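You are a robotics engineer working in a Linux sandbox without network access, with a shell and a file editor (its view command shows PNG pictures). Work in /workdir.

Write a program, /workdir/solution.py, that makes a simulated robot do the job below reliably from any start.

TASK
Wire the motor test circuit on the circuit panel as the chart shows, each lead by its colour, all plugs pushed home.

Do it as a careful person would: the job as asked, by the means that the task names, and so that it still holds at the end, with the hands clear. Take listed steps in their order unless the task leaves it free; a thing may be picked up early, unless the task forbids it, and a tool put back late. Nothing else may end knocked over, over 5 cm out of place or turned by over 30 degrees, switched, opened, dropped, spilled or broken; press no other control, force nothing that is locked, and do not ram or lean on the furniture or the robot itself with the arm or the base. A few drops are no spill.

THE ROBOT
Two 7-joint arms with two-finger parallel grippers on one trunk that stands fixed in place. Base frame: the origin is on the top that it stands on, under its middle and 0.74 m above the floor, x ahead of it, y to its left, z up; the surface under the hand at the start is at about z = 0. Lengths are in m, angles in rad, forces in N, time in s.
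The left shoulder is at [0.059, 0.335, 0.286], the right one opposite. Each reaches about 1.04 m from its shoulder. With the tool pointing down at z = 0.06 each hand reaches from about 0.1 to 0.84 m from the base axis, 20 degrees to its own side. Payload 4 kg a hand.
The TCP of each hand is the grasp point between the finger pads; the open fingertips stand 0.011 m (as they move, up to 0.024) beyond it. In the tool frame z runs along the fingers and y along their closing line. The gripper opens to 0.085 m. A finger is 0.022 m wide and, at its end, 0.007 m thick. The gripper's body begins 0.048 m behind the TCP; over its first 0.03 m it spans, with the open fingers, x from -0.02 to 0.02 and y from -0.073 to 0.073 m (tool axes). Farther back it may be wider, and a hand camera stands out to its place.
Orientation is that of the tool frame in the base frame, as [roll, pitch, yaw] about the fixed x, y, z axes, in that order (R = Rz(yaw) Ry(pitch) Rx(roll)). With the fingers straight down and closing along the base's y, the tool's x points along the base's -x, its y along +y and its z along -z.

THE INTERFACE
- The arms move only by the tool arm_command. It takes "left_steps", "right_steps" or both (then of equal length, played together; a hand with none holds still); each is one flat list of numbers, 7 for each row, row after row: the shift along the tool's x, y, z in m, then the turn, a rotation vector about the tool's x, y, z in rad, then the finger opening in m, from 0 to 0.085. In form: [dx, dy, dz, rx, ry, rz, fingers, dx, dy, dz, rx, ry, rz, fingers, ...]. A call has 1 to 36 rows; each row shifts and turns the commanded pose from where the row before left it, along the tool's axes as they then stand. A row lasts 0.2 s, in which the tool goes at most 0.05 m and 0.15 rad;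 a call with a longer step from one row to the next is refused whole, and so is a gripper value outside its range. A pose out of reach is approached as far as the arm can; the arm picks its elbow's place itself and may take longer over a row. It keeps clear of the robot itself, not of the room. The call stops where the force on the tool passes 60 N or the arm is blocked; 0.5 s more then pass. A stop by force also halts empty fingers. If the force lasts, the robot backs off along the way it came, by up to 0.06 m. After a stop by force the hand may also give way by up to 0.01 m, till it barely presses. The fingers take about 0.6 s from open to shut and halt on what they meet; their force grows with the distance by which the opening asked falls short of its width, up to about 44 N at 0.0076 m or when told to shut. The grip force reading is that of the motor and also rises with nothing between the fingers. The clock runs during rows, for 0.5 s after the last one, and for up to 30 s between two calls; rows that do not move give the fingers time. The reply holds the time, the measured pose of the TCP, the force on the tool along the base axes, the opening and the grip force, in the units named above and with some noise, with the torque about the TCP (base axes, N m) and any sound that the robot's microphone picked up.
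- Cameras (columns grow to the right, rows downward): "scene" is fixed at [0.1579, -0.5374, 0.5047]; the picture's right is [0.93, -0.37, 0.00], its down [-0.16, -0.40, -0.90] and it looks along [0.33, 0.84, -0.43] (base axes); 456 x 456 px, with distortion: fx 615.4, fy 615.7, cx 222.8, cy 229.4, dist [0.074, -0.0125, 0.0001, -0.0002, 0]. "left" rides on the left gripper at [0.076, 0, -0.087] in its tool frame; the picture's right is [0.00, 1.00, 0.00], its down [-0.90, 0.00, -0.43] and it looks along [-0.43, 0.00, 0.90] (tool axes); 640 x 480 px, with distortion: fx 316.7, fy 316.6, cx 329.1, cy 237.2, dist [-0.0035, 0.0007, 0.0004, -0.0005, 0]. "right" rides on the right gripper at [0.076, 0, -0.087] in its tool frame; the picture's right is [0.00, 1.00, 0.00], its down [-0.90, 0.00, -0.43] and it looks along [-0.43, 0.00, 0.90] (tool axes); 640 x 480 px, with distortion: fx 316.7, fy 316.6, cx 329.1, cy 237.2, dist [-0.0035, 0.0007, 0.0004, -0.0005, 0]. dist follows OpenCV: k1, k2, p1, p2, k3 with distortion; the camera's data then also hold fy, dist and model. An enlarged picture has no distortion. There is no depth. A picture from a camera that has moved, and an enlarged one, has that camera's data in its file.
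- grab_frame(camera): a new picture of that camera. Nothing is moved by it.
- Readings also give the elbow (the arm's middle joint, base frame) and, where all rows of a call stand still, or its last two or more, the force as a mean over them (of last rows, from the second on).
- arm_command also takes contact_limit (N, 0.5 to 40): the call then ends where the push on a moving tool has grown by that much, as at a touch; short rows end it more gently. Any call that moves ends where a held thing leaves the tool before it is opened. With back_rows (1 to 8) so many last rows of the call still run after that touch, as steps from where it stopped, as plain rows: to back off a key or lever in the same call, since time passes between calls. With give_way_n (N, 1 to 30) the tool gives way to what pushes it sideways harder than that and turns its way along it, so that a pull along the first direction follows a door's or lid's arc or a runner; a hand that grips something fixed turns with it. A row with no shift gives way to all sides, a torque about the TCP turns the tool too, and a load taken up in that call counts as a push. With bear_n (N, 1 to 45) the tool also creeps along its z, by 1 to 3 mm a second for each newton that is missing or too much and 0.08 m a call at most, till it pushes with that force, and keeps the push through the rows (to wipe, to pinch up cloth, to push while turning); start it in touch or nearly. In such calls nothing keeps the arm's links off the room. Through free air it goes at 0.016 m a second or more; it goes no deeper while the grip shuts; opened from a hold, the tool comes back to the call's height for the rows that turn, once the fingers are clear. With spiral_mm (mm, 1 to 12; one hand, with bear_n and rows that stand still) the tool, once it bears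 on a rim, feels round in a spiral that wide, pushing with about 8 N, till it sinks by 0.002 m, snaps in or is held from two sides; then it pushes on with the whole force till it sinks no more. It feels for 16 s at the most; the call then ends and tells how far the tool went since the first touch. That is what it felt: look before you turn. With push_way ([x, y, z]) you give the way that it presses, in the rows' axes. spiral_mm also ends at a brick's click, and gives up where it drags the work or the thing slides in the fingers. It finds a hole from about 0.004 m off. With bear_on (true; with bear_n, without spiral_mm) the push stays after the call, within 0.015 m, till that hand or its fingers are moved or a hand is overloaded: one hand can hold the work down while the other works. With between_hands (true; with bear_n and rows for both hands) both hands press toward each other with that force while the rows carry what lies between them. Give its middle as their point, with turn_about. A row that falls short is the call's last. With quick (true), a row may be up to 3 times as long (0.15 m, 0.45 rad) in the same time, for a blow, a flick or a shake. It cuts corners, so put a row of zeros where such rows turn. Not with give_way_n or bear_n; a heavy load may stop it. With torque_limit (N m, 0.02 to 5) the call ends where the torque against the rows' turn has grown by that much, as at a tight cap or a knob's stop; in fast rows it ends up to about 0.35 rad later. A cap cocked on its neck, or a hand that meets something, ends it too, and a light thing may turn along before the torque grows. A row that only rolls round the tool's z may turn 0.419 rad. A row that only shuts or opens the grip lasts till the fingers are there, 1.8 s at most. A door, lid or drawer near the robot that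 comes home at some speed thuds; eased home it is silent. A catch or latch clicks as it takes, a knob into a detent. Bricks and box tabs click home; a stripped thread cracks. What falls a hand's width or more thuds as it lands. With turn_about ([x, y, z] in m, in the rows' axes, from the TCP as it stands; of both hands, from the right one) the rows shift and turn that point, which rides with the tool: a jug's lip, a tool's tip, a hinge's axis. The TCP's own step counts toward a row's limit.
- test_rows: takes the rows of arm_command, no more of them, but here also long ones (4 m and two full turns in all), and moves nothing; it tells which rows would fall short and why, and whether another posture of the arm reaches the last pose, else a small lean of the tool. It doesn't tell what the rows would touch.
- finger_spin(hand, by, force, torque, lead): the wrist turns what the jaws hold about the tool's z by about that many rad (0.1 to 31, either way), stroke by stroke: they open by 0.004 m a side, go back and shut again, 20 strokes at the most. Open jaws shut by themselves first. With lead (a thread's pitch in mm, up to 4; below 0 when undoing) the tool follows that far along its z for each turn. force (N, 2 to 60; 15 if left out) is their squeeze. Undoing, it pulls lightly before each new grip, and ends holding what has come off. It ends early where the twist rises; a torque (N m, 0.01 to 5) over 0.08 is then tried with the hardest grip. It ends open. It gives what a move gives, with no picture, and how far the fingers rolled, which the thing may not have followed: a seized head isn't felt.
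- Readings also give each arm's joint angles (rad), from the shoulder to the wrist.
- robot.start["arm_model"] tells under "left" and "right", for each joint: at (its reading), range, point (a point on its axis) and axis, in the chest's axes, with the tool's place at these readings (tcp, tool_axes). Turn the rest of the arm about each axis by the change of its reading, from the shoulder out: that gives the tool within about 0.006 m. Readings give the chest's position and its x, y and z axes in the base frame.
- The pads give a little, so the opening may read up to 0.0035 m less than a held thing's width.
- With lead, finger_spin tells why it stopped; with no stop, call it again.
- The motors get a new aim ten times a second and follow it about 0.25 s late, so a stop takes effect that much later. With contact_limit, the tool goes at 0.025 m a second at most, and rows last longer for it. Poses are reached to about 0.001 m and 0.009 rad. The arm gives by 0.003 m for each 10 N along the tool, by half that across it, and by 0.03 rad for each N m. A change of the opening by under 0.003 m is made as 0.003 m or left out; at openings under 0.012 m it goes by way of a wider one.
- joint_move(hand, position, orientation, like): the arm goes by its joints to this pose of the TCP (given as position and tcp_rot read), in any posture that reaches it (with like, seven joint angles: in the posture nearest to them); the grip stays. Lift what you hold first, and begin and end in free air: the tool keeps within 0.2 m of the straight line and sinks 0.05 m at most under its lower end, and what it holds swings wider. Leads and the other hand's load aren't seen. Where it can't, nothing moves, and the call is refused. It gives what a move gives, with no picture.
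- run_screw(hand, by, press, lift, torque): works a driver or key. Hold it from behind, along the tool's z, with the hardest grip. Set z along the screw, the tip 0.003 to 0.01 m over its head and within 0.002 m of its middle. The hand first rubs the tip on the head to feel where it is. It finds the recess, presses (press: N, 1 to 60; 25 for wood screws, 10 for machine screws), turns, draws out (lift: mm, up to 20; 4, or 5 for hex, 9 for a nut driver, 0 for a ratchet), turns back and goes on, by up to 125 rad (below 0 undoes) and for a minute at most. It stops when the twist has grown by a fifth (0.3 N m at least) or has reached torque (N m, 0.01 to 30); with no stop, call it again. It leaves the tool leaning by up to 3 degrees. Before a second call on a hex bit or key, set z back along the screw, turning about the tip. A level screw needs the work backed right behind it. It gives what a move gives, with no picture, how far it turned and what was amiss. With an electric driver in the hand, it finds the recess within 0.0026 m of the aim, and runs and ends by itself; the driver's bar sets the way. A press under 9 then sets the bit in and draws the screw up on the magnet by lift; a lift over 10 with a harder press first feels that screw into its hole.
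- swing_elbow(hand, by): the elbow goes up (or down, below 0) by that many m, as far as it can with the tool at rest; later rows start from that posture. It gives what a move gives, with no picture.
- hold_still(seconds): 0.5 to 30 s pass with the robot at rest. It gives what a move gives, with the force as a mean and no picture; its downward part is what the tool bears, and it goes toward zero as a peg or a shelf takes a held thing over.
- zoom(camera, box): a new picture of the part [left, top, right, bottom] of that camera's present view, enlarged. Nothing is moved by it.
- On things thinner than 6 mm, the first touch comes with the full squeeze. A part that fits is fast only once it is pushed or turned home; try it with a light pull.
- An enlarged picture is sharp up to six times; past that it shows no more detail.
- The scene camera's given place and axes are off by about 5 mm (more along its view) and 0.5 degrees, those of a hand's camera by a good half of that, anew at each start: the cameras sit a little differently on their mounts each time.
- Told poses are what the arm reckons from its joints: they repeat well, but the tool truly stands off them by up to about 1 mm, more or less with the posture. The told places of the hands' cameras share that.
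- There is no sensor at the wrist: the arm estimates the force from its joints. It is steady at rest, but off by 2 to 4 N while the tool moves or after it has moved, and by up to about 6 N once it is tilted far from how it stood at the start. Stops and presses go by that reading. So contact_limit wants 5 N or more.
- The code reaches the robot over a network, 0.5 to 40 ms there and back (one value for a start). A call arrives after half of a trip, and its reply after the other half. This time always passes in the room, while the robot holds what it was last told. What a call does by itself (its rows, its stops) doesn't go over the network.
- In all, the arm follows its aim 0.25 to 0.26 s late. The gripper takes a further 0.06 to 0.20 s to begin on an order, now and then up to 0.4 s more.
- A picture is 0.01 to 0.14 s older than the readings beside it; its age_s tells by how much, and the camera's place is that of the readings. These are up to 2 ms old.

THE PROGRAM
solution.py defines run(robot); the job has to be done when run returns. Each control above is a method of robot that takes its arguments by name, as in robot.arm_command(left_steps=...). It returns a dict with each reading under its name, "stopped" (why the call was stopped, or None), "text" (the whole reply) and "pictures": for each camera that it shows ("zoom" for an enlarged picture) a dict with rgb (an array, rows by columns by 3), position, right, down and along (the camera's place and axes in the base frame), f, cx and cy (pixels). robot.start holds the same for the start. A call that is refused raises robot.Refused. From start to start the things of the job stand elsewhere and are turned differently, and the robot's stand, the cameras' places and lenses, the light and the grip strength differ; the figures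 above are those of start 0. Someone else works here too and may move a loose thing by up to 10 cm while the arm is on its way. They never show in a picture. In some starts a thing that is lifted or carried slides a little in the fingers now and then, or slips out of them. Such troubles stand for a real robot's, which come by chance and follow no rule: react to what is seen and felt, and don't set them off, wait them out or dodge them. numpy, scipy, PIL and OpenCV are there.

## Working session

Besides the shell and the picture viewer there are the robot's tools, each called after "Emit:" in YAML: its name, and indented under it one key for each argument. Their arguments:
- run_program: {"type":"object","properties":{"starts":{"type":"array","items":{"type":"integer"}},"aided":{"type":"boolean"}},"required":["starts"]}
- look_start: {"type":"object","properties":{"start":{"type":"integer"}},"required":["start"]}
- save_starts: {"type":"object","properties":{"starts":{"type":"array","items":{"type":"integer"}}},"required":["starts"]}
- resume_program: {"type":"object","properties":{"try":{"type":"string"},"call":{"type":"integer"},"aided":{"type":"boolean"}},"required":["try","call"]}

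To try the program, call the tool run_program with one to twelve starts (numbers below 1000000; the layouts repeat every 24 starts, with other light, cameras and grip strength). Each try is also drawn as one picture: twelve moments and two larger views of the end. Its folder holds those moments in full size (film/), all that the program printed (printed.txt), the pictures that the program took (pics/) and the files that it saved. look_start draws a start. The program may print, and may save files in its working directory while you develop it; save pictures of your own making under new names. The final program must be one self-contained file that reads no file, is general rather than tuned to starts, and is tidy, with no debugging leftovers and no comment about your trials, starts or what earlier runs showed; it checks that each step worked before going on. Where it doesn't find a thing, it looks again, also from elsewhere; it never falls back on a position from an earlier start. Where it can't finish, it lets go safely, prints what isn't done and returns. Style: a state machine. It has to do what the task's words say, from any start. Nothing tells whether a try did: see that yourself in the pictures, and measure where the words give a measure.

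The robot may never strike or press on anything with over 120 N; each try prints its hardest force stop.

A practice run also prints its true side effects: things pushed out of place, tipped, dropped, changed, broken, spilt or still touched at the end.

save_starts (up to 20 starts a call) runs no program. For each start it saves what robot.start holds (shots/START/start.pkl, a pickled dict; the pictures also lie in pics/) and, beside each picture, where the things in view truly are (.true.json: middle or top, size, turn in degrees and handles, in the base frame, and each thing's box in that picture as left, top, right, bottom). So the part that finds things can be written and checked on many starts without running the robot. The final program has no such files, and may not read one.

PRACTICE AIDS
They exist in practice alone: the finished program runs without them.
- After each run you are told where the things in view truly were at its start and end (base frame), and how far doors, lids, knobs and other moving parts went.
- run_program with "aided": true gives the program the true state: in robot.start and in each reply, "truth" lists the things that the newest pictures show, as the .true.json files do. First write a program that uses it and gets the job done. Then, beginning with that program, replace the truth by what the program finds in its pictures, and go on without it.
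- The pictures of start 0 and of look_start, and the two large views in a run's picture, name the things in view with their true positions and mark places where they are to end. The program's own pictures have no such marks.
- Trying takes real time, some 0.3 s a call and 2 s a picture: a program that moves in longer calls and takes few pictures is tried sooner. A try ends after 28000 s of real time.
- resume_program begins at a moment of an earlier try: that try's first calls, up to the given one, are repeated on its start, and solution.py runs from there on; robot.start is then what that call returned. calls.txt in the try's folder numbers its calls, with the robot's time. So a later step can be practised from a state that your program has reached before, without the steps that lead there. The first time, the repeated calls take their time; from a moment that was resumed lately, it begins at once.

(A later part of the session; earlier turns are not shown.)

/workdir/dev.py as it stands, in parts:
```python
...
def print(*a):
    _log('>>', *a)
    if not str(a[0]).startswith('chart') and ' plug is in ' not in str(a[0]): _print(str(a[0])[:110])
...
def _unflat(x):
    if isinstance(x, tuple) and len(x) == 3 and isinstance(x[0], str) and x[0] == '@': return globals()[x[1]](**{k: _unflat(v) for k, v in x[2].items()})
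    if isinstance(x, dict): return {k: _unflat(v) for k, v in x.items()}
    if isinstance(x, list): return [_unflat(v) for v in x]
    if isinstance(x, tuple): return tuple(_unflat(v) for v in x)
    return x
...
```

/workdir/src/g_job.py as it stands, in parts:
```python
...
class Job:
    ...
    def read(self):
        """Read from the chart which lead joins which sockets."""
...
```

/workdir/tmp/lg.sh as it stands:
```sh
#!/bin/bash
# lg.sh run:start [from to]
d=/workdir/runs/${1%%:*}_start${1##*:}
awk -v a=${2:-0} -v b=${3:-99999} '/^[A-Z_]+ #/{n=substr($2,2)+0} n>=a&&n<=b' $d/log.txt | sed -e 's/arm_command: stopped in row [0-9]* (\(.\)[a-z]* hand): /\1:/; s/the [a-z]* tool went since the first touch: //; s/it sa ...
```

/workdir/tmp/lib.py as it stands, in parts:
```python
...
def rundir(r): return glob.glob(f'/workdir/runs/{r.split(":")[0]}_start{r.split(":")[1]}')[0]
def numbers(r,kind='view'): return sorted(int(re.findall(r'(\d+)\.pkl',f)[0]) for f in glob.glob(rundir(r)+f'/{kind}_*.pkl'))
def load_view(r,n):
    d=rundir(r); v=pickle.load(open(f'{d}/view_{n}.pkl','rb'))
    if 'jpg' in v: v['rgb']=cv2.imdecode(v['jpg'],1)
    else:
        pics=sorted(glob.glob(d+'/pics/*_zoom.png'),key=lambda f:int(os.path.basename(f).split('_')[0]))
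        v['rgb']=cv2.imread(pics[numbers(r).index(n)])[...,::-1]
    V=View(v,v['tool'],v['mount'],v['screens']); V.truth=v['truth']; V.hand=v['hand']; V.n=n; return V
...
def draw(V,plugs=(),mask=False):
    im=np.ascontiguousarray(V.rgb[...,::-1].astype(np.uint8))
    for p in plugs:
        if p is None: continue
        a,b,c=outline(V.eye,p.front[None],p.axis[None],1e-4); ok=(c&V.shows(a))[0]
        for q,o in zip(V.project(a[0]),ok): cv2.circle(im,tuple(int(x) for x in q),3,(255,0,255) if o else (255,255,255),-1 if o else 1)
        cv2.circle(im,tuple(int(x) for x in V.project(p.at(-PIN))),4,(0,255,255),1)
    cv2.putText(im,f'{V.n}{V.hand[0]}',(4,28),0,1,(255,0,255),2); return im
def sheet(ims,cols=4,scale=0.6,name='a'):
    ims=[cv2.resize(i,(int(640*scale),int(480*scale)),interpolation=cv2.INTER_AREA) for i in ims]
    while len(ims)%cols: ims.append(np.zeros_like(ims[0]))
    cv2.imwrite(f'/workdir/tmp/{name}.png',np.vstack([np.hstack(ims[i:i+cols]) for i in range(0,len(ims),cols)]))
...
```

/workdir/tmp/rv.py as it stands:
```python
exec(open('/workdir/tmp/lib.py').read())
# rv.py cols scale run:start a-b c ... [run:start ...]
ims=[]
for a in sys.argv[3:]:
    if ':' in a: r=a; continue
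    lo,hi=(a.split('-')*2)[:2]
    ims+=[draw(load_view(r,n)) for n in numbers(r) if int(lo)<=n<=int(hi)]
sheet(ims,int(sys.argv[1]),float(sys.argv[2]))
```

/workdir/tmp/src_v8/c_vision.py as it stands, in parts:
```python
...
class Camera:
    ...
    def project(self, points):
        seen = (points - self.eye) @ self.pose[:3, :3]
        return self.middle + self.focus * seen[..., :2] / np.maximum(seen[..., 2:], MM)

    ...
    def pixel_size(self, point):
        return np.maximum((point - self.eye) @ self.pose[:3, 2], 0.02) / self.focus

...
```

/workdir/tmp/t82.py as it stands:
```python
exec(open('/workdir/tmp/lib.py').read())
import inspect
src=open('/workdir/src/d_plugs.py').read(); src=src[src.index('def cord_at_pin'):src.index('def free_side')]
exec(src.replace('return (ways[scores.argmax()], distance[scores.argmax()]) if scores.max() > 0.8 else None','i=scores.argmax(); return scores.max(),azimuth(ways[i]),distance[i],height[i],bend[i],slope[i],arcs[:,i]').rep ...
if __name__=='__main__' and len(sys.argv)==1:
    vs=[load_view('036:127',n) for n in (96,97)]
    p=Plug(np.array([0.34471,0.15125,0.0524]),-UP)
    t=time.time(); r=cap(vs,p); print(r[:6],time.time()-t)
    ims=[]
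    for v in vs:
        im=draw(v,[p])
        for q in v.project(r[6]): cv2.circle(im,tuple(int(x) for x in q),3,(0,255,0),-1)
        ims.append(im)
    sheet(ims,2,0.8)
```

```bash
cd /workdir; export OMP_NUM_THREADS=1 OPENBLAS_NUM_THREADS=1; for s in 158 159 146 156 151 164 148 149 154 155 167 165; do echo "$s: $(grep -c 'sleeve None' runs/038_start$s/log.txt) none, $(grep 'sleeve (' runs/038_start$s/log.txt | sed 's/.*#/#/' | tr '\n' ' ')"; done; W=600 tmp/lg.sh 038:156 | cut -c1-520 | grep -v "^APPROACH\|^HAND_OVER"
```

```text
158: 9 none, 
159: 8 none, 
146: 8 none, 
156: 14 none, #278 #680 
151: 8 none, #102 #260 #274 
164: 8 none, 
148: 9 none, 
149: 9 none, 
154: 8 none, #217 
155: 8 none, #398 
167: 8 none, 
165: 8 none, 

SURVEY#0
SEEK_CHART#4
CALIBRATE#6 | unroll left [ 2.2 -0.8 1. 2.2 0.6 1.4 0.2] [-0.1 -0.2 -0.3 2. -0.2 1.3 1.4] | cal rms 0.048 [12, 12, 12, 12, 12, 11]
READ#20
WATCH#22 | blue METER - [0.273 0.355 0.006] az 166 el 0 m 0.60 ('left', 1, 10, 0, 0, 0.007) True
INSERT#44 | held not seen | held a19 d4 m 0.43 err [-2. -0.4 1.1] | p12.3 | sleeve None #60 | snap | home True n2 [-0.5 0.7 -0.2]
WATCH#66 | unroll right [-0.4 0.3 -1.3 2.3 -0.8 0.2 -1.6] [ 0.6 0. -0.1 2.2 -1.1 0.6 -1.4] | panel? [291.8 162.3] -70.8 | cpu 11
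UNPLUG#105 | #111 arm_command: ['heard: pop']
LAY_DOWN#114
WATCH#121 | panel? [293.8 160.8] -70.8 | yellow SWITCH 1 [0.267 0.479 0.006] az -161 el 0 m 0.63 ('left', 1, 10, 0, 0, 0.007) True
INSERT#143 | held not seen | held not seen | held a18 d1 m 0.59 w 12.4 err [-0.3 -0.3 1.1] | p16.3 | p15.9 | p16.0 | p15.2 | p15.0 | p14.2 | sleeve None #177 | home False n2 [ 6.3 6.1 -9.5] | held not seen | held not seen | held not seen |>> insert: the yellow plug did not go into SWITCH 1
LAY_DOWN#199
WATCH#206 | red BATTERY + [0.307 0.556 0.006] az -150 el 0 m 0.69 ('left', 1, 0, 0, 0, 0.007) True
INSERT#228 | held a21 d1 m 0.65 err [-1.3 -0.2 0.6] | p12.9 | sleeve None #238 | snap | home True n2 [-0.4 -0.5 -0.6]
WATCH#245 | panel? [291.9 160.6] -70.8 | red SWITCH 2 [0.348 0.472 0.005] az 100 el -8 m 0.61 ('left', 1, 10, 0, 0, 0.007) True
INSERT#267 | wind 29 | held a14 d1 m 0.75 err [-1.8 -1.5 2. ] | p13.9 | sleeve (([-0.5 , 0.866, -0. ]), np.float64(0.006)) #278 | stroke | wind 29 | held a24 d10 m 0.74 err [-1.4 -0.2 1.4] | p13.2 | sleeve None #293 | snap | home True n3 [ 0.7 1.1 -4.3]
WATCH#301 | unroll left [ 0. -1.1 -1.6 2.4 -0.1 0.8 2.4] [-1.1 -0.1 -0.1 1.6 -0. 1.7 -0.6] | panel? [290.9 160.7] -70.8 | green BATTERY - [0.481 0.302 0.006] az 178 el 0 m 0.59 ('left', 1, 0, 0, 0, 0.007) True | cpu 9
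INSERT#328 | held a21 d1 m 0.50 err [-0.7 0.3 -0. ] | p12.7 | sleeve None #338 | snap | home True n2 [ 1.1 -0.4 -1.3]
WATCH#345 | panel? [291.3 160.8] -70.8 | green MOTOR - [0.446 0.325 0.005] az 26 el -12 m 0.55 ('left', 1, 10, 0, 0, 0.007) True
INSERT#368 | wind 86 | held a19 d1 m 0.71 err [-0.1 -0.3 0.3] | p16.5 | p16.8 | p12.4 | sleeve None #384 | snap | home True n2 [-0.2 0.4 -3. ]
WATCH#390 | blue METER - [0.215 0.297 0.006] az -99 el 0 m 0.65 ('left', -1, 40, 0, 0, 0.022) False
LAY_DOWN#402
WATCH#407 | yellow SWITCH 1 [0.352 0.409 0.01 ] az 122 el 6 m 0.39 ('left', 1, 0, 0, 0, 0.007) True
PICK#418 | w 20.8
SHOVE#421
WATCH#432 | panel? [290.6 160.8] -70.8 | yellow SWITCH 1 [0.382 0.35 0.006] az 123 el 0 m 0.36 ('left', 1, 0, 0, -10, 0.007) True
WATCH#458 | panel? [290.6 160.8] -70.8 | yellow SWITCH 1 [0.382 0.351 0.006] az 123 el 0 m 0.34 ('left', 1, 0, 0, -10, 0.007) True
WATCH#484 | panel? [290.6 160.8] -70.8 | yellow SWITCH 1 [0.382 0.35 0.006] az 123 el 0 m 0.35 ('left', 1, 0, 0, -10, 0.007) True
WATCH#510 | panel? [290.6 160.8] -70.8 | yellow SWITCH 1 [0.381 0.351 0.006] az 123 el 0 m 0.36 ('left', 1, 0, 0, -10, 0.007) True
WATCH#536 | panel? [290.6 160.8] -70.8 | blue METER - [0.389 0.386 0.006] az -111 el 0 m 0.60 ('left', -1, 20, -8, 0, 0.007) True
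INSERT#557 | held a12 d3 m 0.70 err [-1. -0.1 0.2] | p11.8 | sleeve None #567 | snap | home True n2 [-0.3 0.5 -1.8]
WATCH#573 | blue MOTOR + [0.351 0.365 0.006] az 95 el -18 m 0.55 ('left', 1, 10, -8, 10, 0.007) True
PICK#581 | w 20.8
SHOVE#584
WATCH#595 | panel? [292.3 162.2] -70.8 | unroll right [-0. 0.5 -1.1 2.2 0.6 0.2 0.1] [ 0.4 0.2 -0.4 2.1 -0.8 0.4 1.3] | panel? [291.1 160.3] -70.8 | cpu 10
UNPLUG#628 | #634 arm_command: ['heard: pop']
LAY_DOWN#636
WATCH#642 | unroll left [ 1. 1. 1.1 1.7 0.1 1.5 -2. ] [ 0.6 0.6 0.4 1.6 0.5 1.7 -2.5] | yellow SWITCH 1 [0.365 0.34 0.006] az 151 el 0 m 0.56 ('left', 1, 0, 8, 10, 0.007) True
INSERT#664 | held a22 d3 m 0.67 err [-0.2 0.3 0.5] | held a21 d2 m 0.53 err [-1.1 0.2 0.4] | p12.9 | sleeve (([ 0.966, 0.259, -0. ]), np.float64(0.0045)) #680 | stroke | held a20 d0 m 0.20 err [-0.8 -0.1 1.1] | p15.4 | p15.4 | p17.2 | p16.9 | p12.3 | sleeve None #707 | snap | home True n3 [ 0.6 -0.5 -3. ]
WATCH#715 | yellow METER + [0.417 0.31 0.006] az 49 el 0 m 0.59 ('left', 1, 0, 0, 0, 0.007) True
INSERT#735 | wind 28 | held a22 d2 m 0.54 err [-0.1 -0.1 0.1] | p12.2 | sleeve None #744 | snap | home True n2 [ 0.4 0.4 -1.5]
WATCH#750 | panel? [291.8 160.4] -70.8 | blue METER - [0.354 0.452 0.006] az 68 el 0 m 0.55 ('left', 1, 0, 0, 0, 0.007) True
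INSERT#772 | held a21 d1 m 0.56 err [-1.1 -0.1 0. ] | p12.4 | sleeve None #783 | snap | home True n2 [-0.1 1.1 -1.3]
WATCH#789 | panel? [291.8 159.7] -71.1 | blue MOTOR + [0.391 0.298 0.006] az 83 el 0 m 0.21 ('left', 1, 0, 8, 0, 0.007) True
INSERT#815 | wind 81 | held a26 d6 m 0.69 err [-0.7 -0.1 0.7] | p12.4 | sleeve None #825 | home False n4 [-1.4 0.2 -7.5] | wind 78 | held not seen | wind 78 | held not seen | wind 78 | held not seen | wind 78 | held a30 d4 m 0.63 err [-1.2 -0.9 0.3] |>> insert: the blue plug did not go into MOTOR +
LAY_DOWN#856
WATCH#861 | blue MOTOR + [0.393 0.331 0.01 ] az 43 el -34 m 0.49 ('left', 1, 10, 0, 0, 0.007) True
INSERT#882 | wind 81 | held a19 d1 m 0.74 err [-0.5 -0.5 0.4] | p16.6 | p16.9 | p12.7 | sleeve None #899 | home False n4 [-1.6 -0.2 -4.5] | wind 82 | held not seen | wind 82 | held not seen | wind 82 | held not seen | wind 82 | held not seen | wind 82 | held not seen | wind 82 |>> insert: the blue plug did not go into MOTOR +
LAY_DOWN#937
WATCH#943 | panel? [291.2 160.4] -70.9 | unroll right [-1.2 0.8 -2. 2.2 0.7 1.4 0.5] [-0.1 -0.2 -0.1 2.2 -0. 1.1 1.6] | unroll right [-1.1 0.9 -2. 2.3 0.6 0.7 0.3] [-0.1 -0.2 -0.1 2.2 -0. 1.1 1.6] | blue MOTOR + [0.36 0.31 0.014] az 49 el -60 m 0.40 ('left', 1, 20, 0, 0, 0.007) True | cpu 7
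INSERT#997 | wind 88 | held a6 d2 m 0.65 err [-0.8 -0.9 0.9] | p12.7 | sleeve None #1008 | home False n3 [-0. 0.4 -4.8] | wind 86 | held a8 d2 m 0.56 err [-0.8 -0.6 0.2] | stroke | p12.5 | sleeve None #1029 | snap | home True n3 [-0.9 0.4 -0.8]
WATCH#1036 | blue MOTOR + [0.362 0.311 0.015] az 45 el -58 m 0.62 ('left', 1, 20, 0, 0, 0.007) True
INSPECT#1036 | stands red -1.0 | stands red 1.5 | stands green 1.0 | stands green 2.0 | stands yellow 1.5 | stands yellow 2.5 | stands blue 1.0 | stands blue 0.0
WATCH#1047 | blue MOTOR + [0.362 0.311 0.015] az 45 el -58 m 0.62 ('left', 1, 20, 0, 0, 0.007) True |>> done: all plugs are home
```

```bash
cd /workdir; export OMP_NUM_THREADS=1 OPENBLAS_NUM_THREADS=1; for s in 158 159; do echo == $s; grep -n "^[A-Z_]* #\|panel\|>>\|heard\|stopped\|GAVE" runs/038_start$s/log.txt | awk '/panel/{k=int($3/4)"_"int($4/4)"_"int($NF/1.5); split($0,a,"[][]"); split(a[2],b," "); k=b[1]; y=b[2]; if ((k-pk)^2+(y-py)^2>9) {print last; print}; pk=k; py=y; next} /#/{last=$0}'; done; echo == 164; grep -B6 -A8 "blocked" runs/038_start164/log.txt | cut -c1-300
```

```text
== 158
8:WATCH #21 t=42
9:   panel [319.8 162.5] -107.9
187:WATCH #365 t=660
188:   panel [319.9 194.6] -117.4
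== 159
14:WATCH #26 t=53
15:   panel [303.5 164.8] -96.2
34:RECOVER #63 t=142
35:   panel [281.8 182.1] -84.7
== 164
   sleeve None #388
  #389 arm_command:  ['heard: snap']
   home True n1 [0.3 0.7 1.4] F [-2.7  1.2  3.4]
LET_STAND #390 t=710
>> green plug is in MOTOR -
  joints [-0.11, 0.934, -0.929, 1.51, 0.012, 1.566, 0.169] [0.026, 0.517, -1.367, 2.267, 0.845, 0.597, 2.752] [0.3919, 0.374, 0.5399] [0.2631, -0.3351, 0.6548]
  #392 arm_command: stopped in row 9 (right hand): the arm was blocked (upper ar []
  joints [-0.11, 0.934, -0.929, 1.51, 0.01, 1.566, 0.169] [0.052, 0.483, -1.295, 2.265, 0.81, 0.557, 2.798] [0.3919, 0.374, 0.5399] [0.2501, -0.3299, 0.661]
  #393 arm_command: stopped in row 3 (right hand): the arm was blocked (upper ar []
>> let_stand: the right hand did not arrive (stopped in row 9 (right hand): the arm was blocked (upper arm on something outside); the commanded pose is now the measured one)
RECOVER #393 t=715
WATCH #395 t=717
   green MOTOR - [0.365 0.4   0.006] az 91 el 0 m 0.56 ('left', 1, 0, 0, 0, 0.007) True {'g': 1}
INSPECT #395 t=717
   make room left
   panel [260.8 145.9] -90.6
   stands red -1.5
   stands red 1.0
```

```bash
cd /workdir; export OMP_NUM_THREADS=1 OPENBLAS_NUM_THREADS=1; sed -n 160,215p runs/038_start158/log.txt | cut -c1-200; echo ======; sed -n 12,50p runs/038_start159/log.txt | cut -c1-200; cat tmp/t75.py; grep -n "class Room" -A75 src/a_geometry.py
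```

```text
   meet [0.36  0.383 0.187] (0, 20)
   held [-4.1 19.7] ang 90 moved [-0.4 -0.3] 0 m 0.65 w 10.7 err [-0.4 -1.1  0.5] tilt 26/65
INSERT #316 t=561
   panel [320.4 163.5] -107.8
   held [ 3.9 36.4] ang 22 moved [0.3 0.8] 2 m 0.64 w 10.7 err [ 0.8 -1.1  0.9] tilt 88/1
   probe 0.2 -0.1 13.0
   feel True cam -183
   sleeve None #326
  #328 arm_command:  ['heard: snap']
   home True n2 [-0.1 -0.3  0.9] F [2.2 4.4 1.8]
LET_STAND #329 t=579
>> green plug is in BATTERY -
WATCH #333 t=585
   panel [319.3 162.8] -107.8
   panel [319.3 162.9] -107.8
   green MOTOR - [0.19  0.176 0.012] az -103 el 15 m 0.33 ('right', 1, 0, 0, -10, 0.007) True {'g': 1}
APPROACH #344 t=604
   again 2 0.49
   make room left
   again 2 0.53
   [0.19  0.175 0.006] az -105 el 0 m 0.53 err [ 0.4  0.9 -0.5] tilt 0/88
PICK #357 t=632
   w 10.7
HAND_OVER #361 t=645
   meet [0.369 0.316 0.184] (0, 10)
>> hand_over: the right hand does not hold the green plug
RECOVER #363 t=658
WATCH #365 t=660
   panel [319.9 194.6] -117.4
   panel [318.8 193.9] -117.7
   panel [319.2 194.1] -117.7
   panel [318.2 193.7] -117.8
   panel [318.3 194.2] -117.8
   panel [318.3 193.7] -117.8
   cpu 10
UNPLUG #399 t=727
   make room right
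   panel [318.5 194.2] -117.8
  #406 arm_command:  ['heard: pop']
   make room left
LAY_DOWN #408 t=750
WATCH #414 t=768
   panel [318.7 194. ] -117.7
   green BATTERY - [0.437 0.346 0.006] az -61 el 0 m 0.54 ('left', 1, 0, 0, 0, 0.007) True {'g': 2}
APPROACH #421 t=784
   [0.436 0.346 0.006] az -61 el 0 m 0.53 err [-1.2  0.3 -0.5] tilt 0/90
PICK #423 t=791
   w 10.7
HAND_OVER #427 t=800
   meet [0.36  0.406 0.187] (0, 20)
   held [-4.2 20. ] ang 88 moved [-0.3 -0.1] 2 m 0.51 w 10.7 err [ 0.1 -0.9  1. ] tilt 27/66
INSERT #437 t=821
   panel [319.5 194.1] -117.8
   held [ 4.3 37.5] ang 22 moved [0.1 1. ] 2 m 0.64 w 10.7 err [ 0.7 -0.4  0.9] tilt 88/3
   probe 0.0 0.5 12.6
   feel True cam -193
======
READ #24 t=48
>> chart: red BATTERY + to SWITCH 2; yellow SWITCH 1 to METER +; green BATTERY - to MOTOR -; blue METER - to MOTOR +
WATCH #26 t=53
   panel [303.5 164.8] -96.2
   yellow SWITCH 1 [0.248 0.358 0.006] az 155 el 0 m 0.56 ('left', -1, 20, 0, 0, 0.007) True {'r': 2, 'y': 2, 'g': 2, 'b': 2}
APPROACH #32 t=69
   [0.248 0.358 0.006] az 154 el 0 m 0.56 err [ 1.   0.1 -0.5] tilt 0/90
PICK #35 t=78
   w 10.7
HAND_OVER #39 t=87
   make room right
   meet [0.426 0.395 0.18 ] (110, 10)
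   held [ 6.1 17.9] ang -137 moved [ 2.1 -4. ] 67 m 0.82 w 10.7 err [ 1.5 -0.2  1. ] tilt 11/101
   make room right
   meet [0.36  0.239 0.17 ] (0, 20)
   held [ 7.  18.1] ang -137 moved [1.  0.2] 0 m 0.72 w 10.7 err [ 0.9 -1.1  0.4] tilt 25/67
   meet [0.36  0.239 0.169] (0, 20)
   held [ 7.1 18.2] ang -138 moved [0.1 0. ] 1 m 0.71 w 10.7 err [ 0.6 -1.5  0.5] tilt 24/67
   meet [0.36  0.159 0.168] (0, 20)
   held [ 7.1 17.9] ang -139 moved [-0.1 -0.2] 1 m 0.70 w 10.7 err [ 0.5 -1.1  0.9] tilt 24/66
   cpu 7
>> hand_over: the yellow plug is not offered well
RECOVER #63 t=142
   panel [281.8 182.1] -84.7
LAY_DOWN #65 t=143
WATCH #69 t=150
   panel [281.5 181.2] -85.2
   unroll right [ 0.4  0.7 -1.   2.1 -0.9 -0.4  1.5] [ 0.6  0.4 -0.7  2.  -0.4 -0.1  0.9]
   blue METER - [0.462 0.427 0.006] az -176 el 0 m 0.55 ('left', 1, 0, 0, 0, 0.007) True {'r': 2, 'y': 0, 'g': 2, 'b': 2}
APPROACH #76 t=164
   [0.462 0.427 0.006] az -177 el 0 m 0.53 err [ 0.3  0.4 -0.5] tilt 0/90
PICK #78 t=170
   w 10.7
HAND_OVER #82 t=180
   meet [0.36  0.409 0.187] (0, 20)
   held [-5.4 20.4] ang 89 moved [-1.7  0.2] 1 m 0.59 w 10.7 err [ 0.6 -1.6  0.3] tilt 25/66
INSERT #92 t=195
   panel [282.6 180.6] -85.4
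   held [ 4.2 34.9] ang 21 moved [0.  0.6] 1 m 0.61 w 10.7 err [-0.1  0.3  1. ] tilt 88/2
exec(open('/workdir/tmp/lib.py').read())
r=sys.argv[1]
for n in numbers(r):
    if int(sys.argv[2])<=n<=int(sys.argv[3]):
        v=pickle.load(open(f'{rundir(r)}/view_{n}.pkl','rb'))
        print(n,v['hand'][0],[(t['name'][:8],np.round(t['centre'],3).tolist()) for t in v['truth'] or [] if t['name'].startswith(sys.argv[4]+' plug') or t['name'].startswith('circ')])
```

```bash
cd /workdir; export OMP_NUM_THREADS=1 OPENBLAS_NUM_THREADS=1; python tmp/rv.py 4 0.55 038:159 26-75; python tmp/t75.py 038:159 26 75 yellow
```

```text
26 l [('yellow p', [0.271, 0.385, 0.006]), ('yellow p', [0.256, 0.354, 0.006]), ('circuit ', [0.304, 0.165, 0.028])]
30 l [('yellow p', [0.271, 0.385, 0.006]), ('yellow p', [0.256, 0.354, 0.006]), ('circuit ', [0.304, 0.165, 0.028])]
31 l [('yellow p', [0.271, 0.385, 0.006]), ('yellow p', [0.256, 0.354, 0.006]), ('circuit ', [0.304, 0.165, 0.028])]
32 r [('yellow p', [0.271, 0.385, 0.006]), ('yellow p', [0.256, 0.354, 0.006]), ('circuit ', [0.304, 0.165, 0.028])]
35 l [('yellow p', [0.271, 0.385, 0.006]), ('yellow p', [0.256, 0.354, 0.006]), ('circuit ', [0.304, 0.165, 0.028])]
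44 r [('yellow p', [0.239, 0.397, 0.006]), ('yellow p', [0.438, 0.371, 0.172]), ('circuit ', [0.282, 0.181, 0.028])]
45 l [('yellow p', [0.239, 0.397, 0.006]), ('yellow p', [0.438, 0.371, 0.172]), ('circuit ', [0.282, 0.181, 0.028])]
51 r [('yellow p', [0.453, 0.219, 0.007]), ('yellow p', [0.359, 0.212, 0.174]), ('circuit ', [0.282, 0.181, 0.028])]
52 l [('yellow p', [0.453, 0.219, 0.007]), ('yellow p', [0.359, 0.212, 0.174]), ('circuit ', [0.282, 0.181, 0.028])]
56 r [('yellow p', [0.453, 0.219, 0.007]), ('yellow p', [0.36, 0.213, 0.174]), ('circuit ', [0.282, 0.181, 0.028])]
57 l [('yellow p', [0.453, 0.219, 0.007]), ('yellow p', [0.36, 0.213, 0.174]), ('circuit ', [0.282, 0.181, 0.028])]
61 r [('yellow p', [0.451, 0.208, 0.007]), ('yellow p', [0.36, 0.133, 0.173]), ('circuit ', [0.282, 0.181, 0.028])]
62 l [('yellow p', [0.451, 0.208, 0.007]), ('yellow p', [0.36, 0.133, 0.173]), ('circuit ', [0.282, 0.181, 0.028])]
65 l [('yellow p', [0.451, 0.208, 0.007]), ('yellow p', [0.36, 0.133, 0.173]), ('circuit ', [0.282, 0.181, 0.028])]
73 l [('yellow p', [0.445, 0.202, 0.006]), ('yellow p', [0.368, 0.155, 0.046]), ('circuit ', [0.282, 0.181, 0.028])]
74 l [('yellow p', [0.445, 0.202, 0.006]), ('yellow p', [0.368, 0.155, 0.046]), ('circuit ', [0.282, 0.181, 0.028])]
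75 r [('yellow p', [0.445, 0.202, 0.006]), ('yellow p', [0.368, 0.155, 0.046]), ('circuit ', [0.282, 0.181, 0.028])]
```

View /workdir/tmp/a.png

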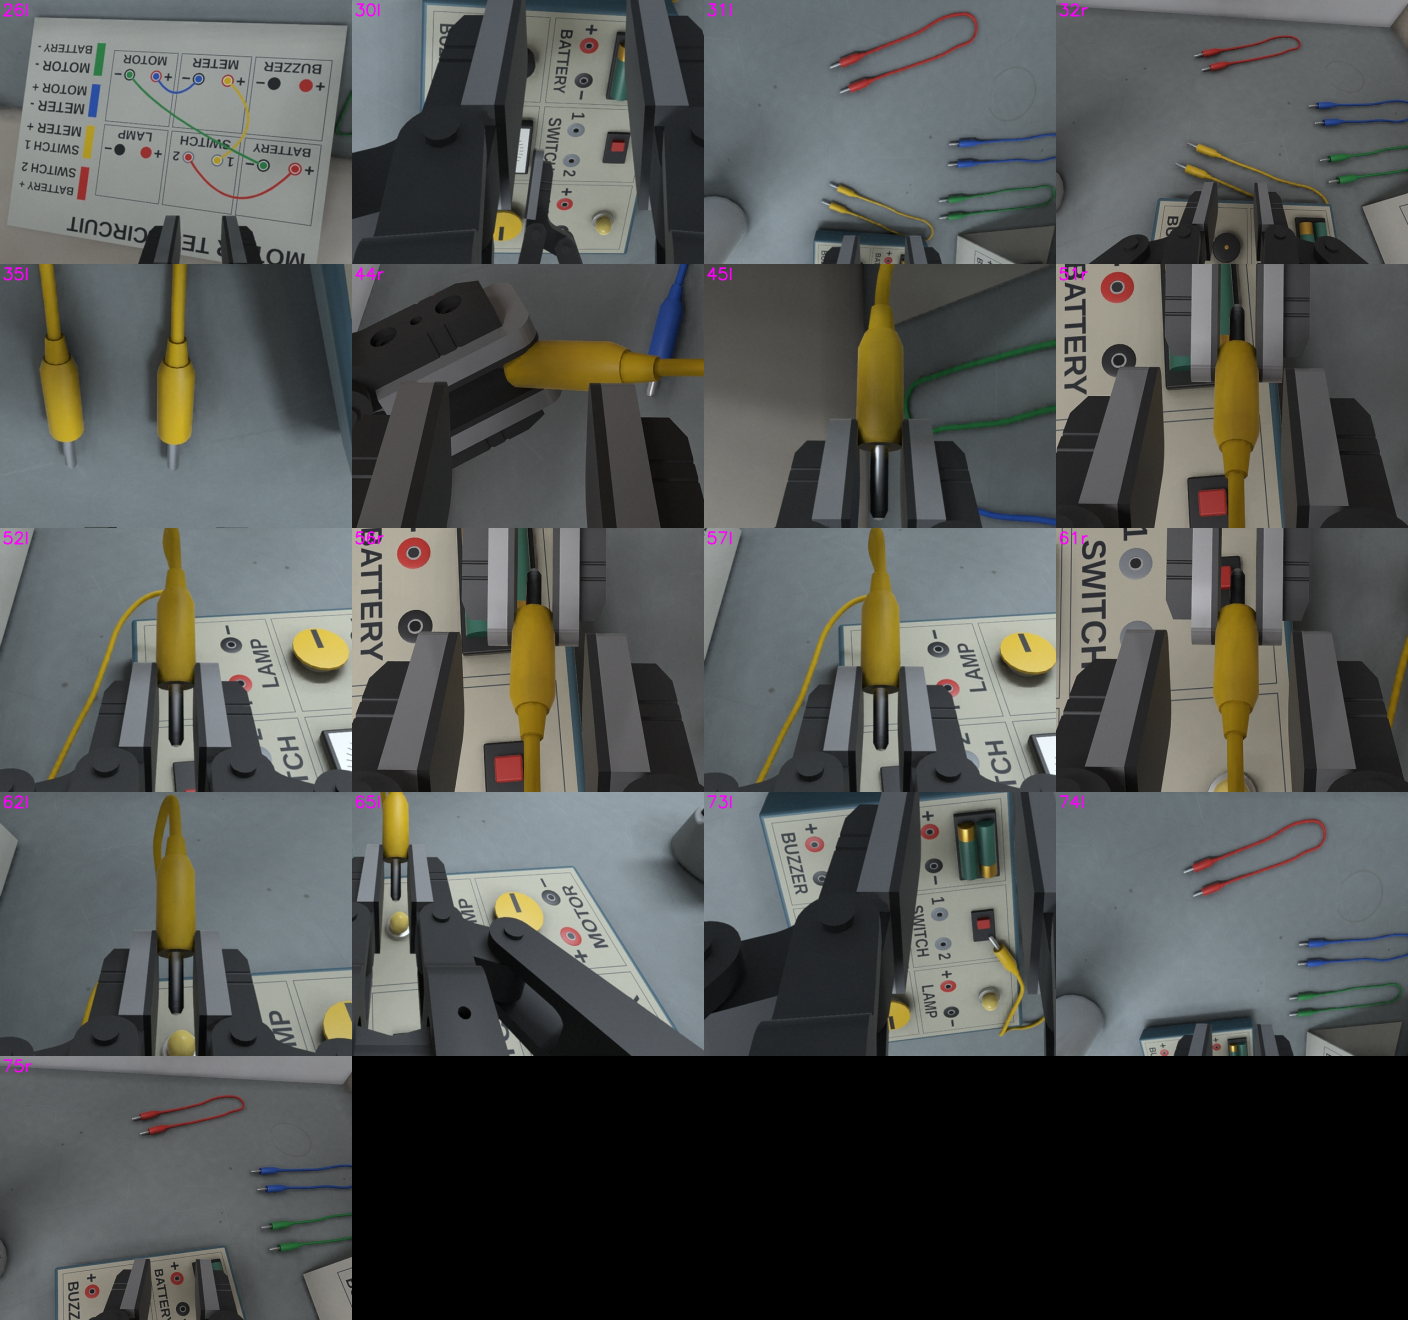

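```bash
cd /workdir; export OMP_NUM_THREADS=1 OPENBLAS_NUM_THREADS=1; cat > tmp/t83.py <<'E'
exec(open('/workdir/tmp/lib.py').read())
r='038:159'; ims=[]
P=np.array([0.40,0.31,0.005])
for n in numbers(r):
    if n>36: break
    v=load_view(r,n); q=v.project(P)
    if (q>20).all() and (q<v.size-20).all():
        s=0.06/v.pixel_size(P).item()
        M=np.array([[240/s,0,320-q[0]*240/s],[0,240/s,240-q[1]*240/s]])
        im=cv2.warpAffine(draw(v),M,(640,480),flags=cv2.INTER_CUBIC); im=np.clip(im*1.5,0,255).astype(np.uint8)
        cv2.putText(im,str(n),(4,28),0,1,(255,0,255),2); ims.append(im)
sheet(ims[:12],4,0.5)
E
python tmp/t83.py
```

```text
(no output)
```

View /workdir/tmp/a.png

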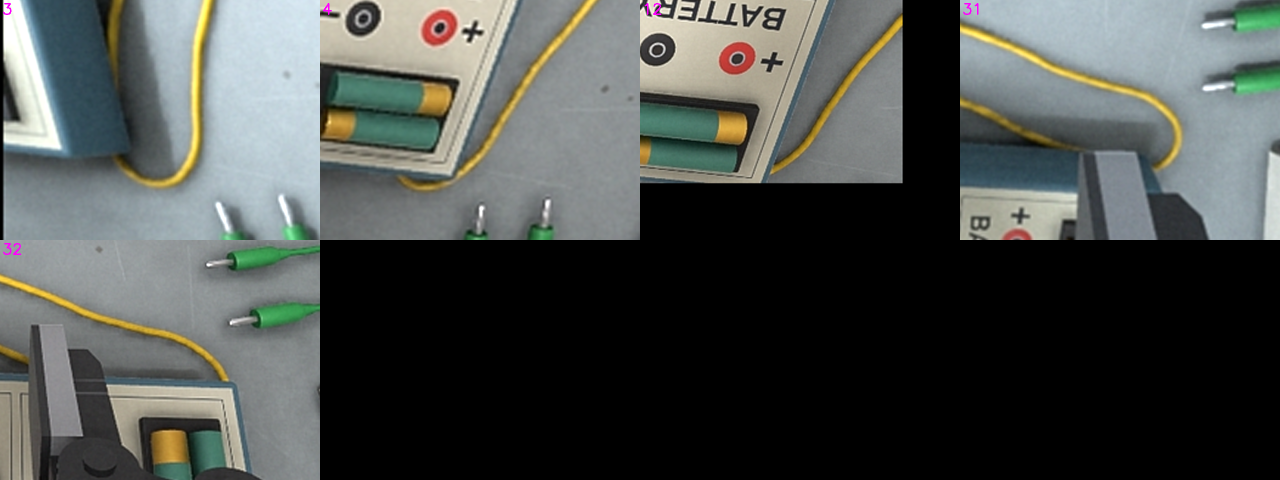

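```bash
cd /workdir; export OMP_NUM_THREADS=1 OPENBLAS_NUM_THREADS=1; python tmp/rv.py 4 0.55 038:158 333-375
```

```text
(no output)
```

View /workdir/tmp/a.png

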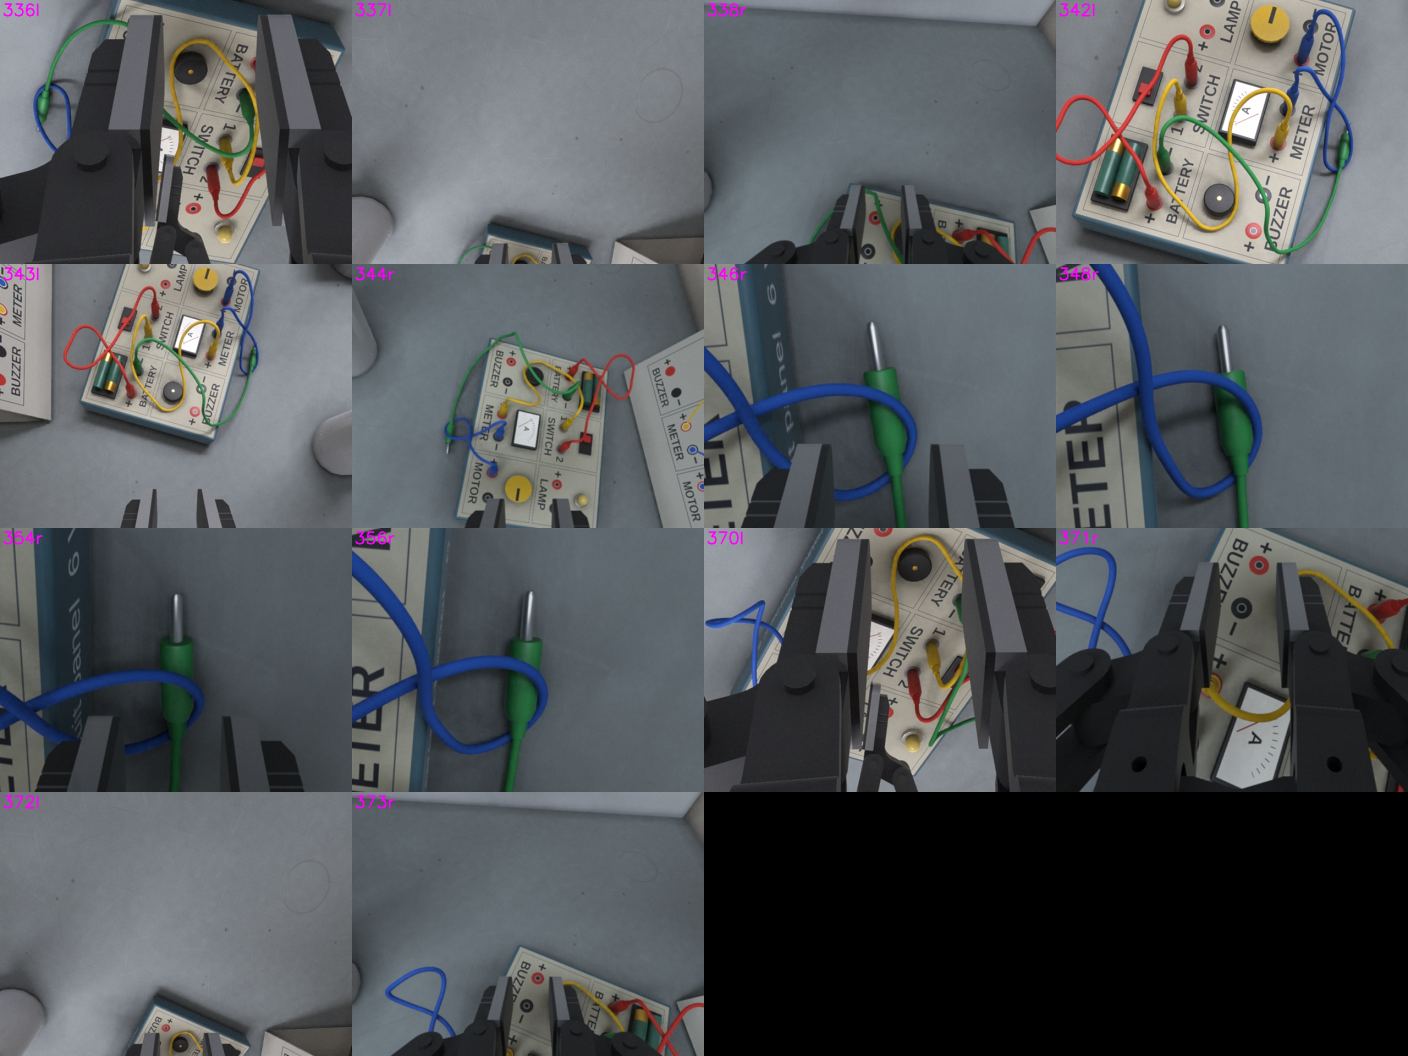

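```bash
cd /workdir; export OMP_NUM_THREADS=1 OPENBLAS_NUM_THREADS=1; sed -n '/INSERT #815/,/LAY_DOWN/p;/INSERT #997/,/LET_STAND/p' runs/038_start156/log.txt | cut -c1-150 | grep -v "wind\|panel \["; echo; for s in 148 149 167; do echo == $s; W=700 tmp/lg.sh 038:$s | grep "False n\|did not go\|pop" | cut -c1-700; done; python tmp/t75.py 038:156 815 860 blue | cut -c1-130;  python tmp/rv.py 5 0.42 038:156 815-856
```

```text
INSERT #815 t=1447
   held [ 6.1 38.2] ang 26 moved [ 0.8 -0.1] 6 m 0.69 w 10.8 err [-0.7 -0.1  0.7] tilt 85/4
   probe -0.1 0.8 12.4
   feel True cam 19
   sleeve None #825
   home False n4 [-1.4  0.2 -7.5] F [3.6 5.5 2.3]
   held not seen
   held not seen
   held not seen
   held [ 1.6 29. ] ang 30 moved [-4.4 -9.3] 4 m 0.63 w 10.8 err [-1.2 -0.9  0.3] tilt 86/3
   make room left
>> insert: the blue plug did not go into MOTOR +
RECOVER #854 t=1490
LAY_DOWN #856 t=1492
INSERT #997 t=1722
   held [-0.  39.2] ang 6 moved [-0.7  1.5] 2 m 0.65 w 10.8 err [-0.8 -0.9  0.9] tilt 88/1
  #1006 arm_command: stopped in row 7 (right hand): the force on the tool changed []
   probe -0.2 0.2 12.7
   feel True cam 19
   sleeve None #1008
   home False n3 [-0.   0.4 -4.8] F [2.9 4.1 2.1]
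   held [-1.4 30.6] ang 8 moved [-1.4 -8.6] 2 m 0.56 w 10.8 err [-0.8 -0.6  0.2] tilt 88/1
   stroke
   probe -0.3 0.4 12.5
   feel True cam 19
   sleeve None #1029
  #1032 arm_command:  ['heard: snap']
   home True n3 [-0.9  0.4 -0.8] F [2.4 3.4 1.8]
LET_STAND #1033 t=1772

== 148
INSERT#158 | no view right | no view right | held not seen | no view right | no view right | held not seen | no view right | no view right | held not seen | no view right | no view right | held not seen | no view right | no view right | held not seen | cpu 16 |>> insert: the yellow plug did not go into SWITCH 1
INSERT#388 | held a21 d1 m 0.50 err [-0.8 -0.6 0.6] | p12.1 | sleeve None #399 | snap | home True n1 [-0.5 -0.1 2.3] | #402 arm_command: ['heard: pop'] | held a20 d2 m 0.63 err [-0.8 -0.4 0.6] | stroke | p12.2 | sleeve None #417 | snap | home True n2 [ 0.3 -0.2 0.9]
== 149
INSERT#322 | held a20 d0 m 0.74 err [-0.1 0.2 1.7] | p12.6 | sleeve None #331 | snap | home True n1 [ 0.4 -0.2 2.3] | #334 arm_command: ['heard: pop'] | held a21 d1 m 0.72 err [ 0.7 -0.1 1.4] | stroke | p17.6 | p12.6 | sleeve None #352 | snap | home True n2 [-1. -0. 1.5]
== 167
INSERT#309 |>> insert: the green plug did not go into BATTERY -
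817 r [('blue plu', [0.256, 0.075, 0.123]), ('blue plu', [0.24, 0.124, 0.05]), ('circuit ', [0.292, 0.161, 0.028])]
819 r [('blue plu', [0.256, 0.075, 0.123]), ('blue plu', [0.24, 0.124, 0.05]), ('circuit ', [0.292, 0.161, 0.028])]
820 l [('blue plu', [0.256, 0.075, 0.123]), ('blue plu', [0.24, 0.124, 0.05]), ('circuit ', [0.292, 0.161, 0.028])]
824 l [('blue plu', [0.258, 0.075, 0.061]), ('blue plu', [0.24, 0.124, 0.05]), ('circuit ', [0.292, 0.161, 0.028])]
825 r [('blue plu', [0.258, 0.075, 0.061]), ('blue plu', [0.24, 0.124, 0.05]), ('circuit ', [0.292, 0.161, 0.028])]
835 r [('blue plu', [0.258, 0.075, 0.135]), ('blue plu', [0.24, 0.124, 0.05]), ('circuit ', [0.292, 0.16, 0.028])]
837 r [('blue plu', [0.258, 0.075, 0.135]), ('blue plu', [0.24, 0.124, 0.05]), ('circuit ', [0.292, 0.16, 0.028])]
838 l [('blue plu', [0.258, 0.075, 0.135]), ('blue plu', [0.24, 0.124, 0.05]), ('circuit ', [0.292, 0.16, 0.028])]
840 r [('blue plu', [0.258, 0.075, 0.135]), ('blue plu', [0.24, 0.124, 0.05]), ('circuit ', [0.292, 0.16, 0.028])]
842 r [('blue plu', [0.258, 0.075, 0.135]), ('blue plu', [0.24, 0.124, 0.05]), ('circuit ', [0.292, 0.16, 0.028])]
843 l [('blue plu', [0.258, 0.075, 0.135]), ('blue plu', [0.24, 0.124, 0.05]), ('circuit ', [0.292, 0.16, 0.028])]
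845 r [('blue plu', [0.257, 0.074, 0.134]), ('blue plu', [0.24, 0.124, 0.05]), ('circuit ', [0.292, 0.16, 0.028])]
847 r [('blue plu', [0.257, 0.074, 0.134]), ('blue plu', [0.24, 0.124, 0.05]), ('circuit ', [0.292, 0.16, 0.028])]
848 l [('blue plu', [0.257, 0.074, 0.134]), ('blue plu', [0.24, 0.124, 0.05]), ('circuit ', [0.292, 0.16, 0.028])]
850 r [('blue plu', [0.258, 0.075, 0.134]), ('blue plu', [0.24, 0.124, 0.05]), ('circuit ', [0.292, 0.16, 0.028])]
852 r [('blue plu', [0.258, 0.075, 0.134]), ('blue plu', [0.24, 0.124, 0.05]), ('circuit ', [0.292, 0.16, 0.028])]
853 l [('blue plu', [0.258, 0.075, 0.134]), ('blue plu', [0.24, 0.124, 0.05]), ('circuit ', [0.292, 0.16, 0.028])]
856 r [('blue plu', [0.258, 0.075, 0.134]), ('blue plu', [0.24, 0.124, 0.05]), ('circuit ', [0.292, 0.16, 0.028])]
```

View /workdir/tmp/a.png

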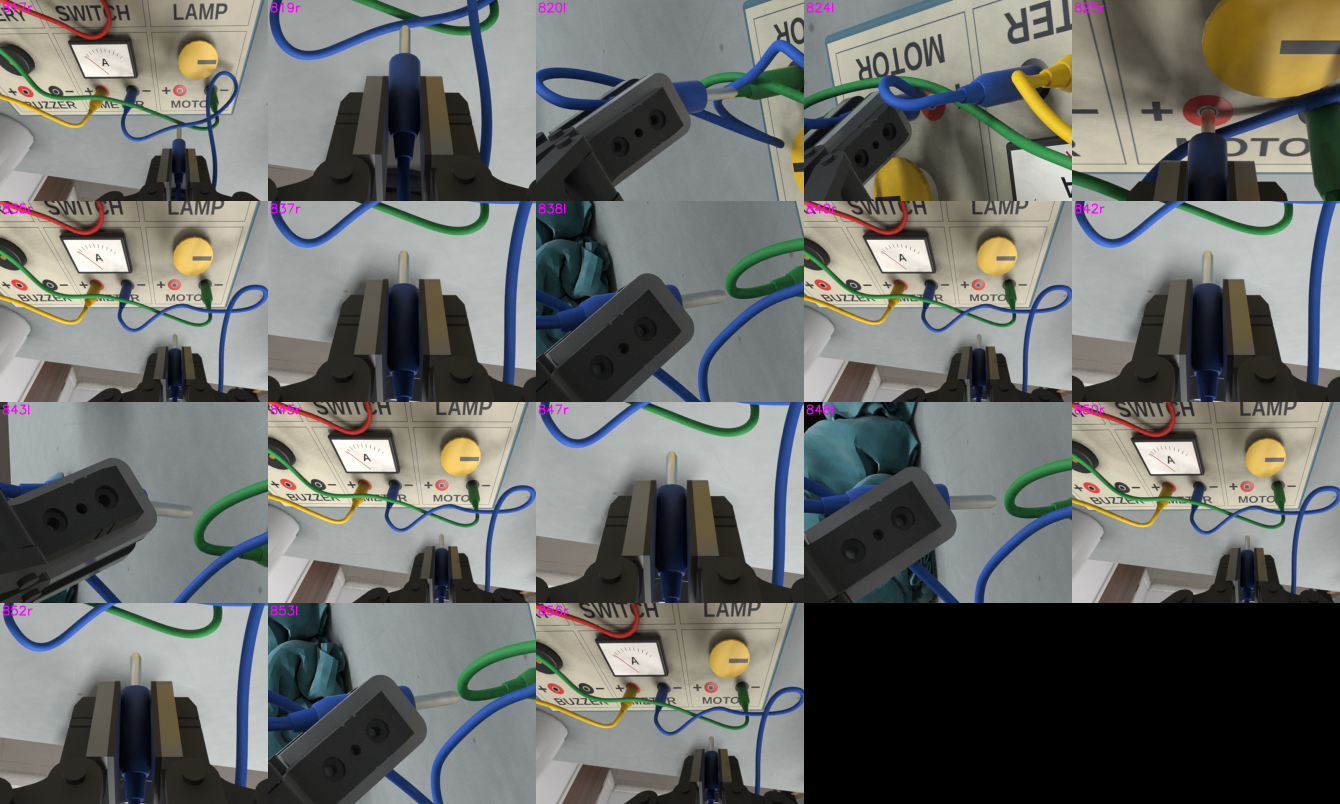

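```bash
cd /workdir; export OMP_NUM_THREADS=1 OPENBLAS_NUM_THREADS=1; cat > tmp/t84.py <<'E'
import sys; args=sys.argv[1:]; sys.argv=['x','y']
exec(open('/workdir/tmp/t82.py').read())
ims=[]
for r in args:
    d=rundir(r); f=open(d+'/sleeves.pkl','rb'); log=open(d+'/log.txt').read().split('\n')
    while True:
        try: n,p=pickle.load(f)
        except EOFError: break
        p=_unflat(p); vs=[load_view(r,k) for k in (n-1,n)]; res=cap(vs,p)
        i=[k for k,l in enumerate(log) if l.startswith('   sleeve') and l.endswith('#%d'%n)][0]
        home=[l for l in log[i+1:i+4] if 'home' in l]
        home=re.sub(r' F .*','',home[0]).strip() if home else 'held back'
        odd='False' in home or 'held' in home or float(home.strip(']').split()[-1])>2.1
        if res[0]>0.55 or odd:
            print(r,n,'%.2f'%res[0],np.round(res[1:6],4),home)
            for v in vs:
                im=draw(v)
                for q in v.project(res[6]): cv2.circle(im,tuple(int(x) for x in q),4,(255,0,255),-1)
                cv2.putText(im,'%s %.2f %s'%(r[4:],res[0],home[5:13]),(120,28),0,1,(255,0,255),2); ims.append(im)
sheet(ims[:36],6,0.36); 
if len(ims)>36: sheet(ims[36:72],6,0.36,'b')
E
python tmp/t84.py $(for s in 158 159 146 156 151 164 148 149 154 155 167 165; do echo 038:$s; done)
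```

```text
038:158 54 0.67 [30.     0.006  0.008  0.     0.   ] home True n2 [-0.1 -0.2  1.4]
038:159 204 0.57 [-45.      0.003   0.004 -70.      0.4  ] home True n1 [0.2 0.6 0.5]
038:159 284 0.74 [-90.      0.003   0.008   0.     -0.4  ] home True n4 [ 2.1  0.6 -5.7]
038:146 134 0.59 [135.      0.003   0.006 -70.      0.   ] home True n1 [ 0.7 -0.   0.1]
038:146 176 0.57 [150.      0.006   0.008   0.     -0.4  ] home True n2 [ 0.1  0.2 -0.1]
038:146 223 0.78 [-15.      0.006   0.006  35.     -0.4  ] home True n2 [ 0.3 -0.  -0.4]
038:156 177 0.18 [-45.      0.003   0.006  35.      0.4  ] home False n2 [ 6.3  6.1 -9.5]
038:156 278 0.86 [120.      0.006   0.002  35.     -0.4  ] held back
038:156 680 1.00 [15.     0.004  0.002  0.    -0.4  ] held back
038:156 744 0.62 [150.      0.004   0.002 -35.     -0.4  ] home True n2 [ 0.4  0.4 -1.5]
038:156 825 0.58 [-165.       0.004    0.008  -35.       0.4  ] home False n4 [-1.4  0.2 -7.5]
038:156 899 0.70 [30.     0.003  0.008  0.     0.   ] home False n4 [-1.6 -0.2 -4.5]
038:156 1008 0.72 [ 15.      0.004   0.008 -35.     -0.4  ] home False n3 [-0.   0.4 -4.8]
038:151 102 0.88 [75.     0.004  0.002 35.    -0.4  ] held back
038:151 116 0.78 [75.     0.004  0.002 35.     0.   ] home True n2 [ 0.  -0.3 -0.6]
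038:151 260 0.89 [180.      0.003   0.008   0.      0.4  ] held back
038:151 274 0.89 [ 75.      0.004   0.006 -35.     -0.4  ] held back
038:151 291 0.75 [150.      0.004   0.008 -35.      0.   ] home True n2 [-0.4 -0.4 -0.6]
038:151 330 0.56 [-30.      0.003   0.004 -70.     -0.4  ] home True n2 [ 0.1 -0.  -0.7]
038:164 331 0.56 [-15.      0.006   0.008 -70.      0.4  ] home True n2 [-0.  -0.2  1. ]
038:148 59 0.02 [-150.       0.006    0.002   35.       0.4  ] home True n1 [0.4 0.2 2.2]
038:148 268 0.59 [-60.      0.006   0.008 -35.      0.4  ] home True n2 [-0.2  0.6  1.7]
038:148 399 0.01 [-165.       0.006    0.008   35.       0.4  ] home True n1 [-0.5 -0.1  2.3]
038:149 121 0.62 [-60.      0.004   0.002 -70.     -0.4  ] home True n2 [-0.2 -0.2  1. ]
038:149 168 0.74 [-135.       0.006    0.008  -70.      -0.4  ] home True n1 [-0.5  0.3  1.5]
038:149 214 0.57 [120.      0.003   0.004 -70.      0.4  ] home True n2 [-0.2 -0.   0.5]
038:149 331 0.08 [75.     0.006  0.008  0.    -0.4  ] home True n1 [ 0.4 -0.2  2.3]
038:154 177 0.74 [-60.      0.003   0.002 -35.      0.4  ] home True n2 [ 0.  -0.5  0.4]
038:154 217 0.99 [  0.      0.004   0.006 -70.     -0.4  ] held back
038:154 233 0.72 [  0.      0.006   0.002 -35.     -0.4  ] home True n2 [-0.4  0.9  0.3]
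038:155 354 0.60 [-150.       0.006    0.008   35.       0.4  ] home True n2 [-0.9  0.   0.3]
038:155 398 0.82 [15.     0.006  0.002 35.     0.   ] held back
038:155 412 0.79 [-30.      0.006   0.002 -70.     -0.4  ] home True n2 [-0.4 -0.3 -0.1]
038:167 239 0.64 [-60.      0.003   0.002  35.      0.4  ] home True n2 [0.3 0.4 1. ]
038:165 242 0.67 [-30.      0.006   0.008  35.     -0.4  ] home True n2 [-0.3 -0.5 -0.8]
```

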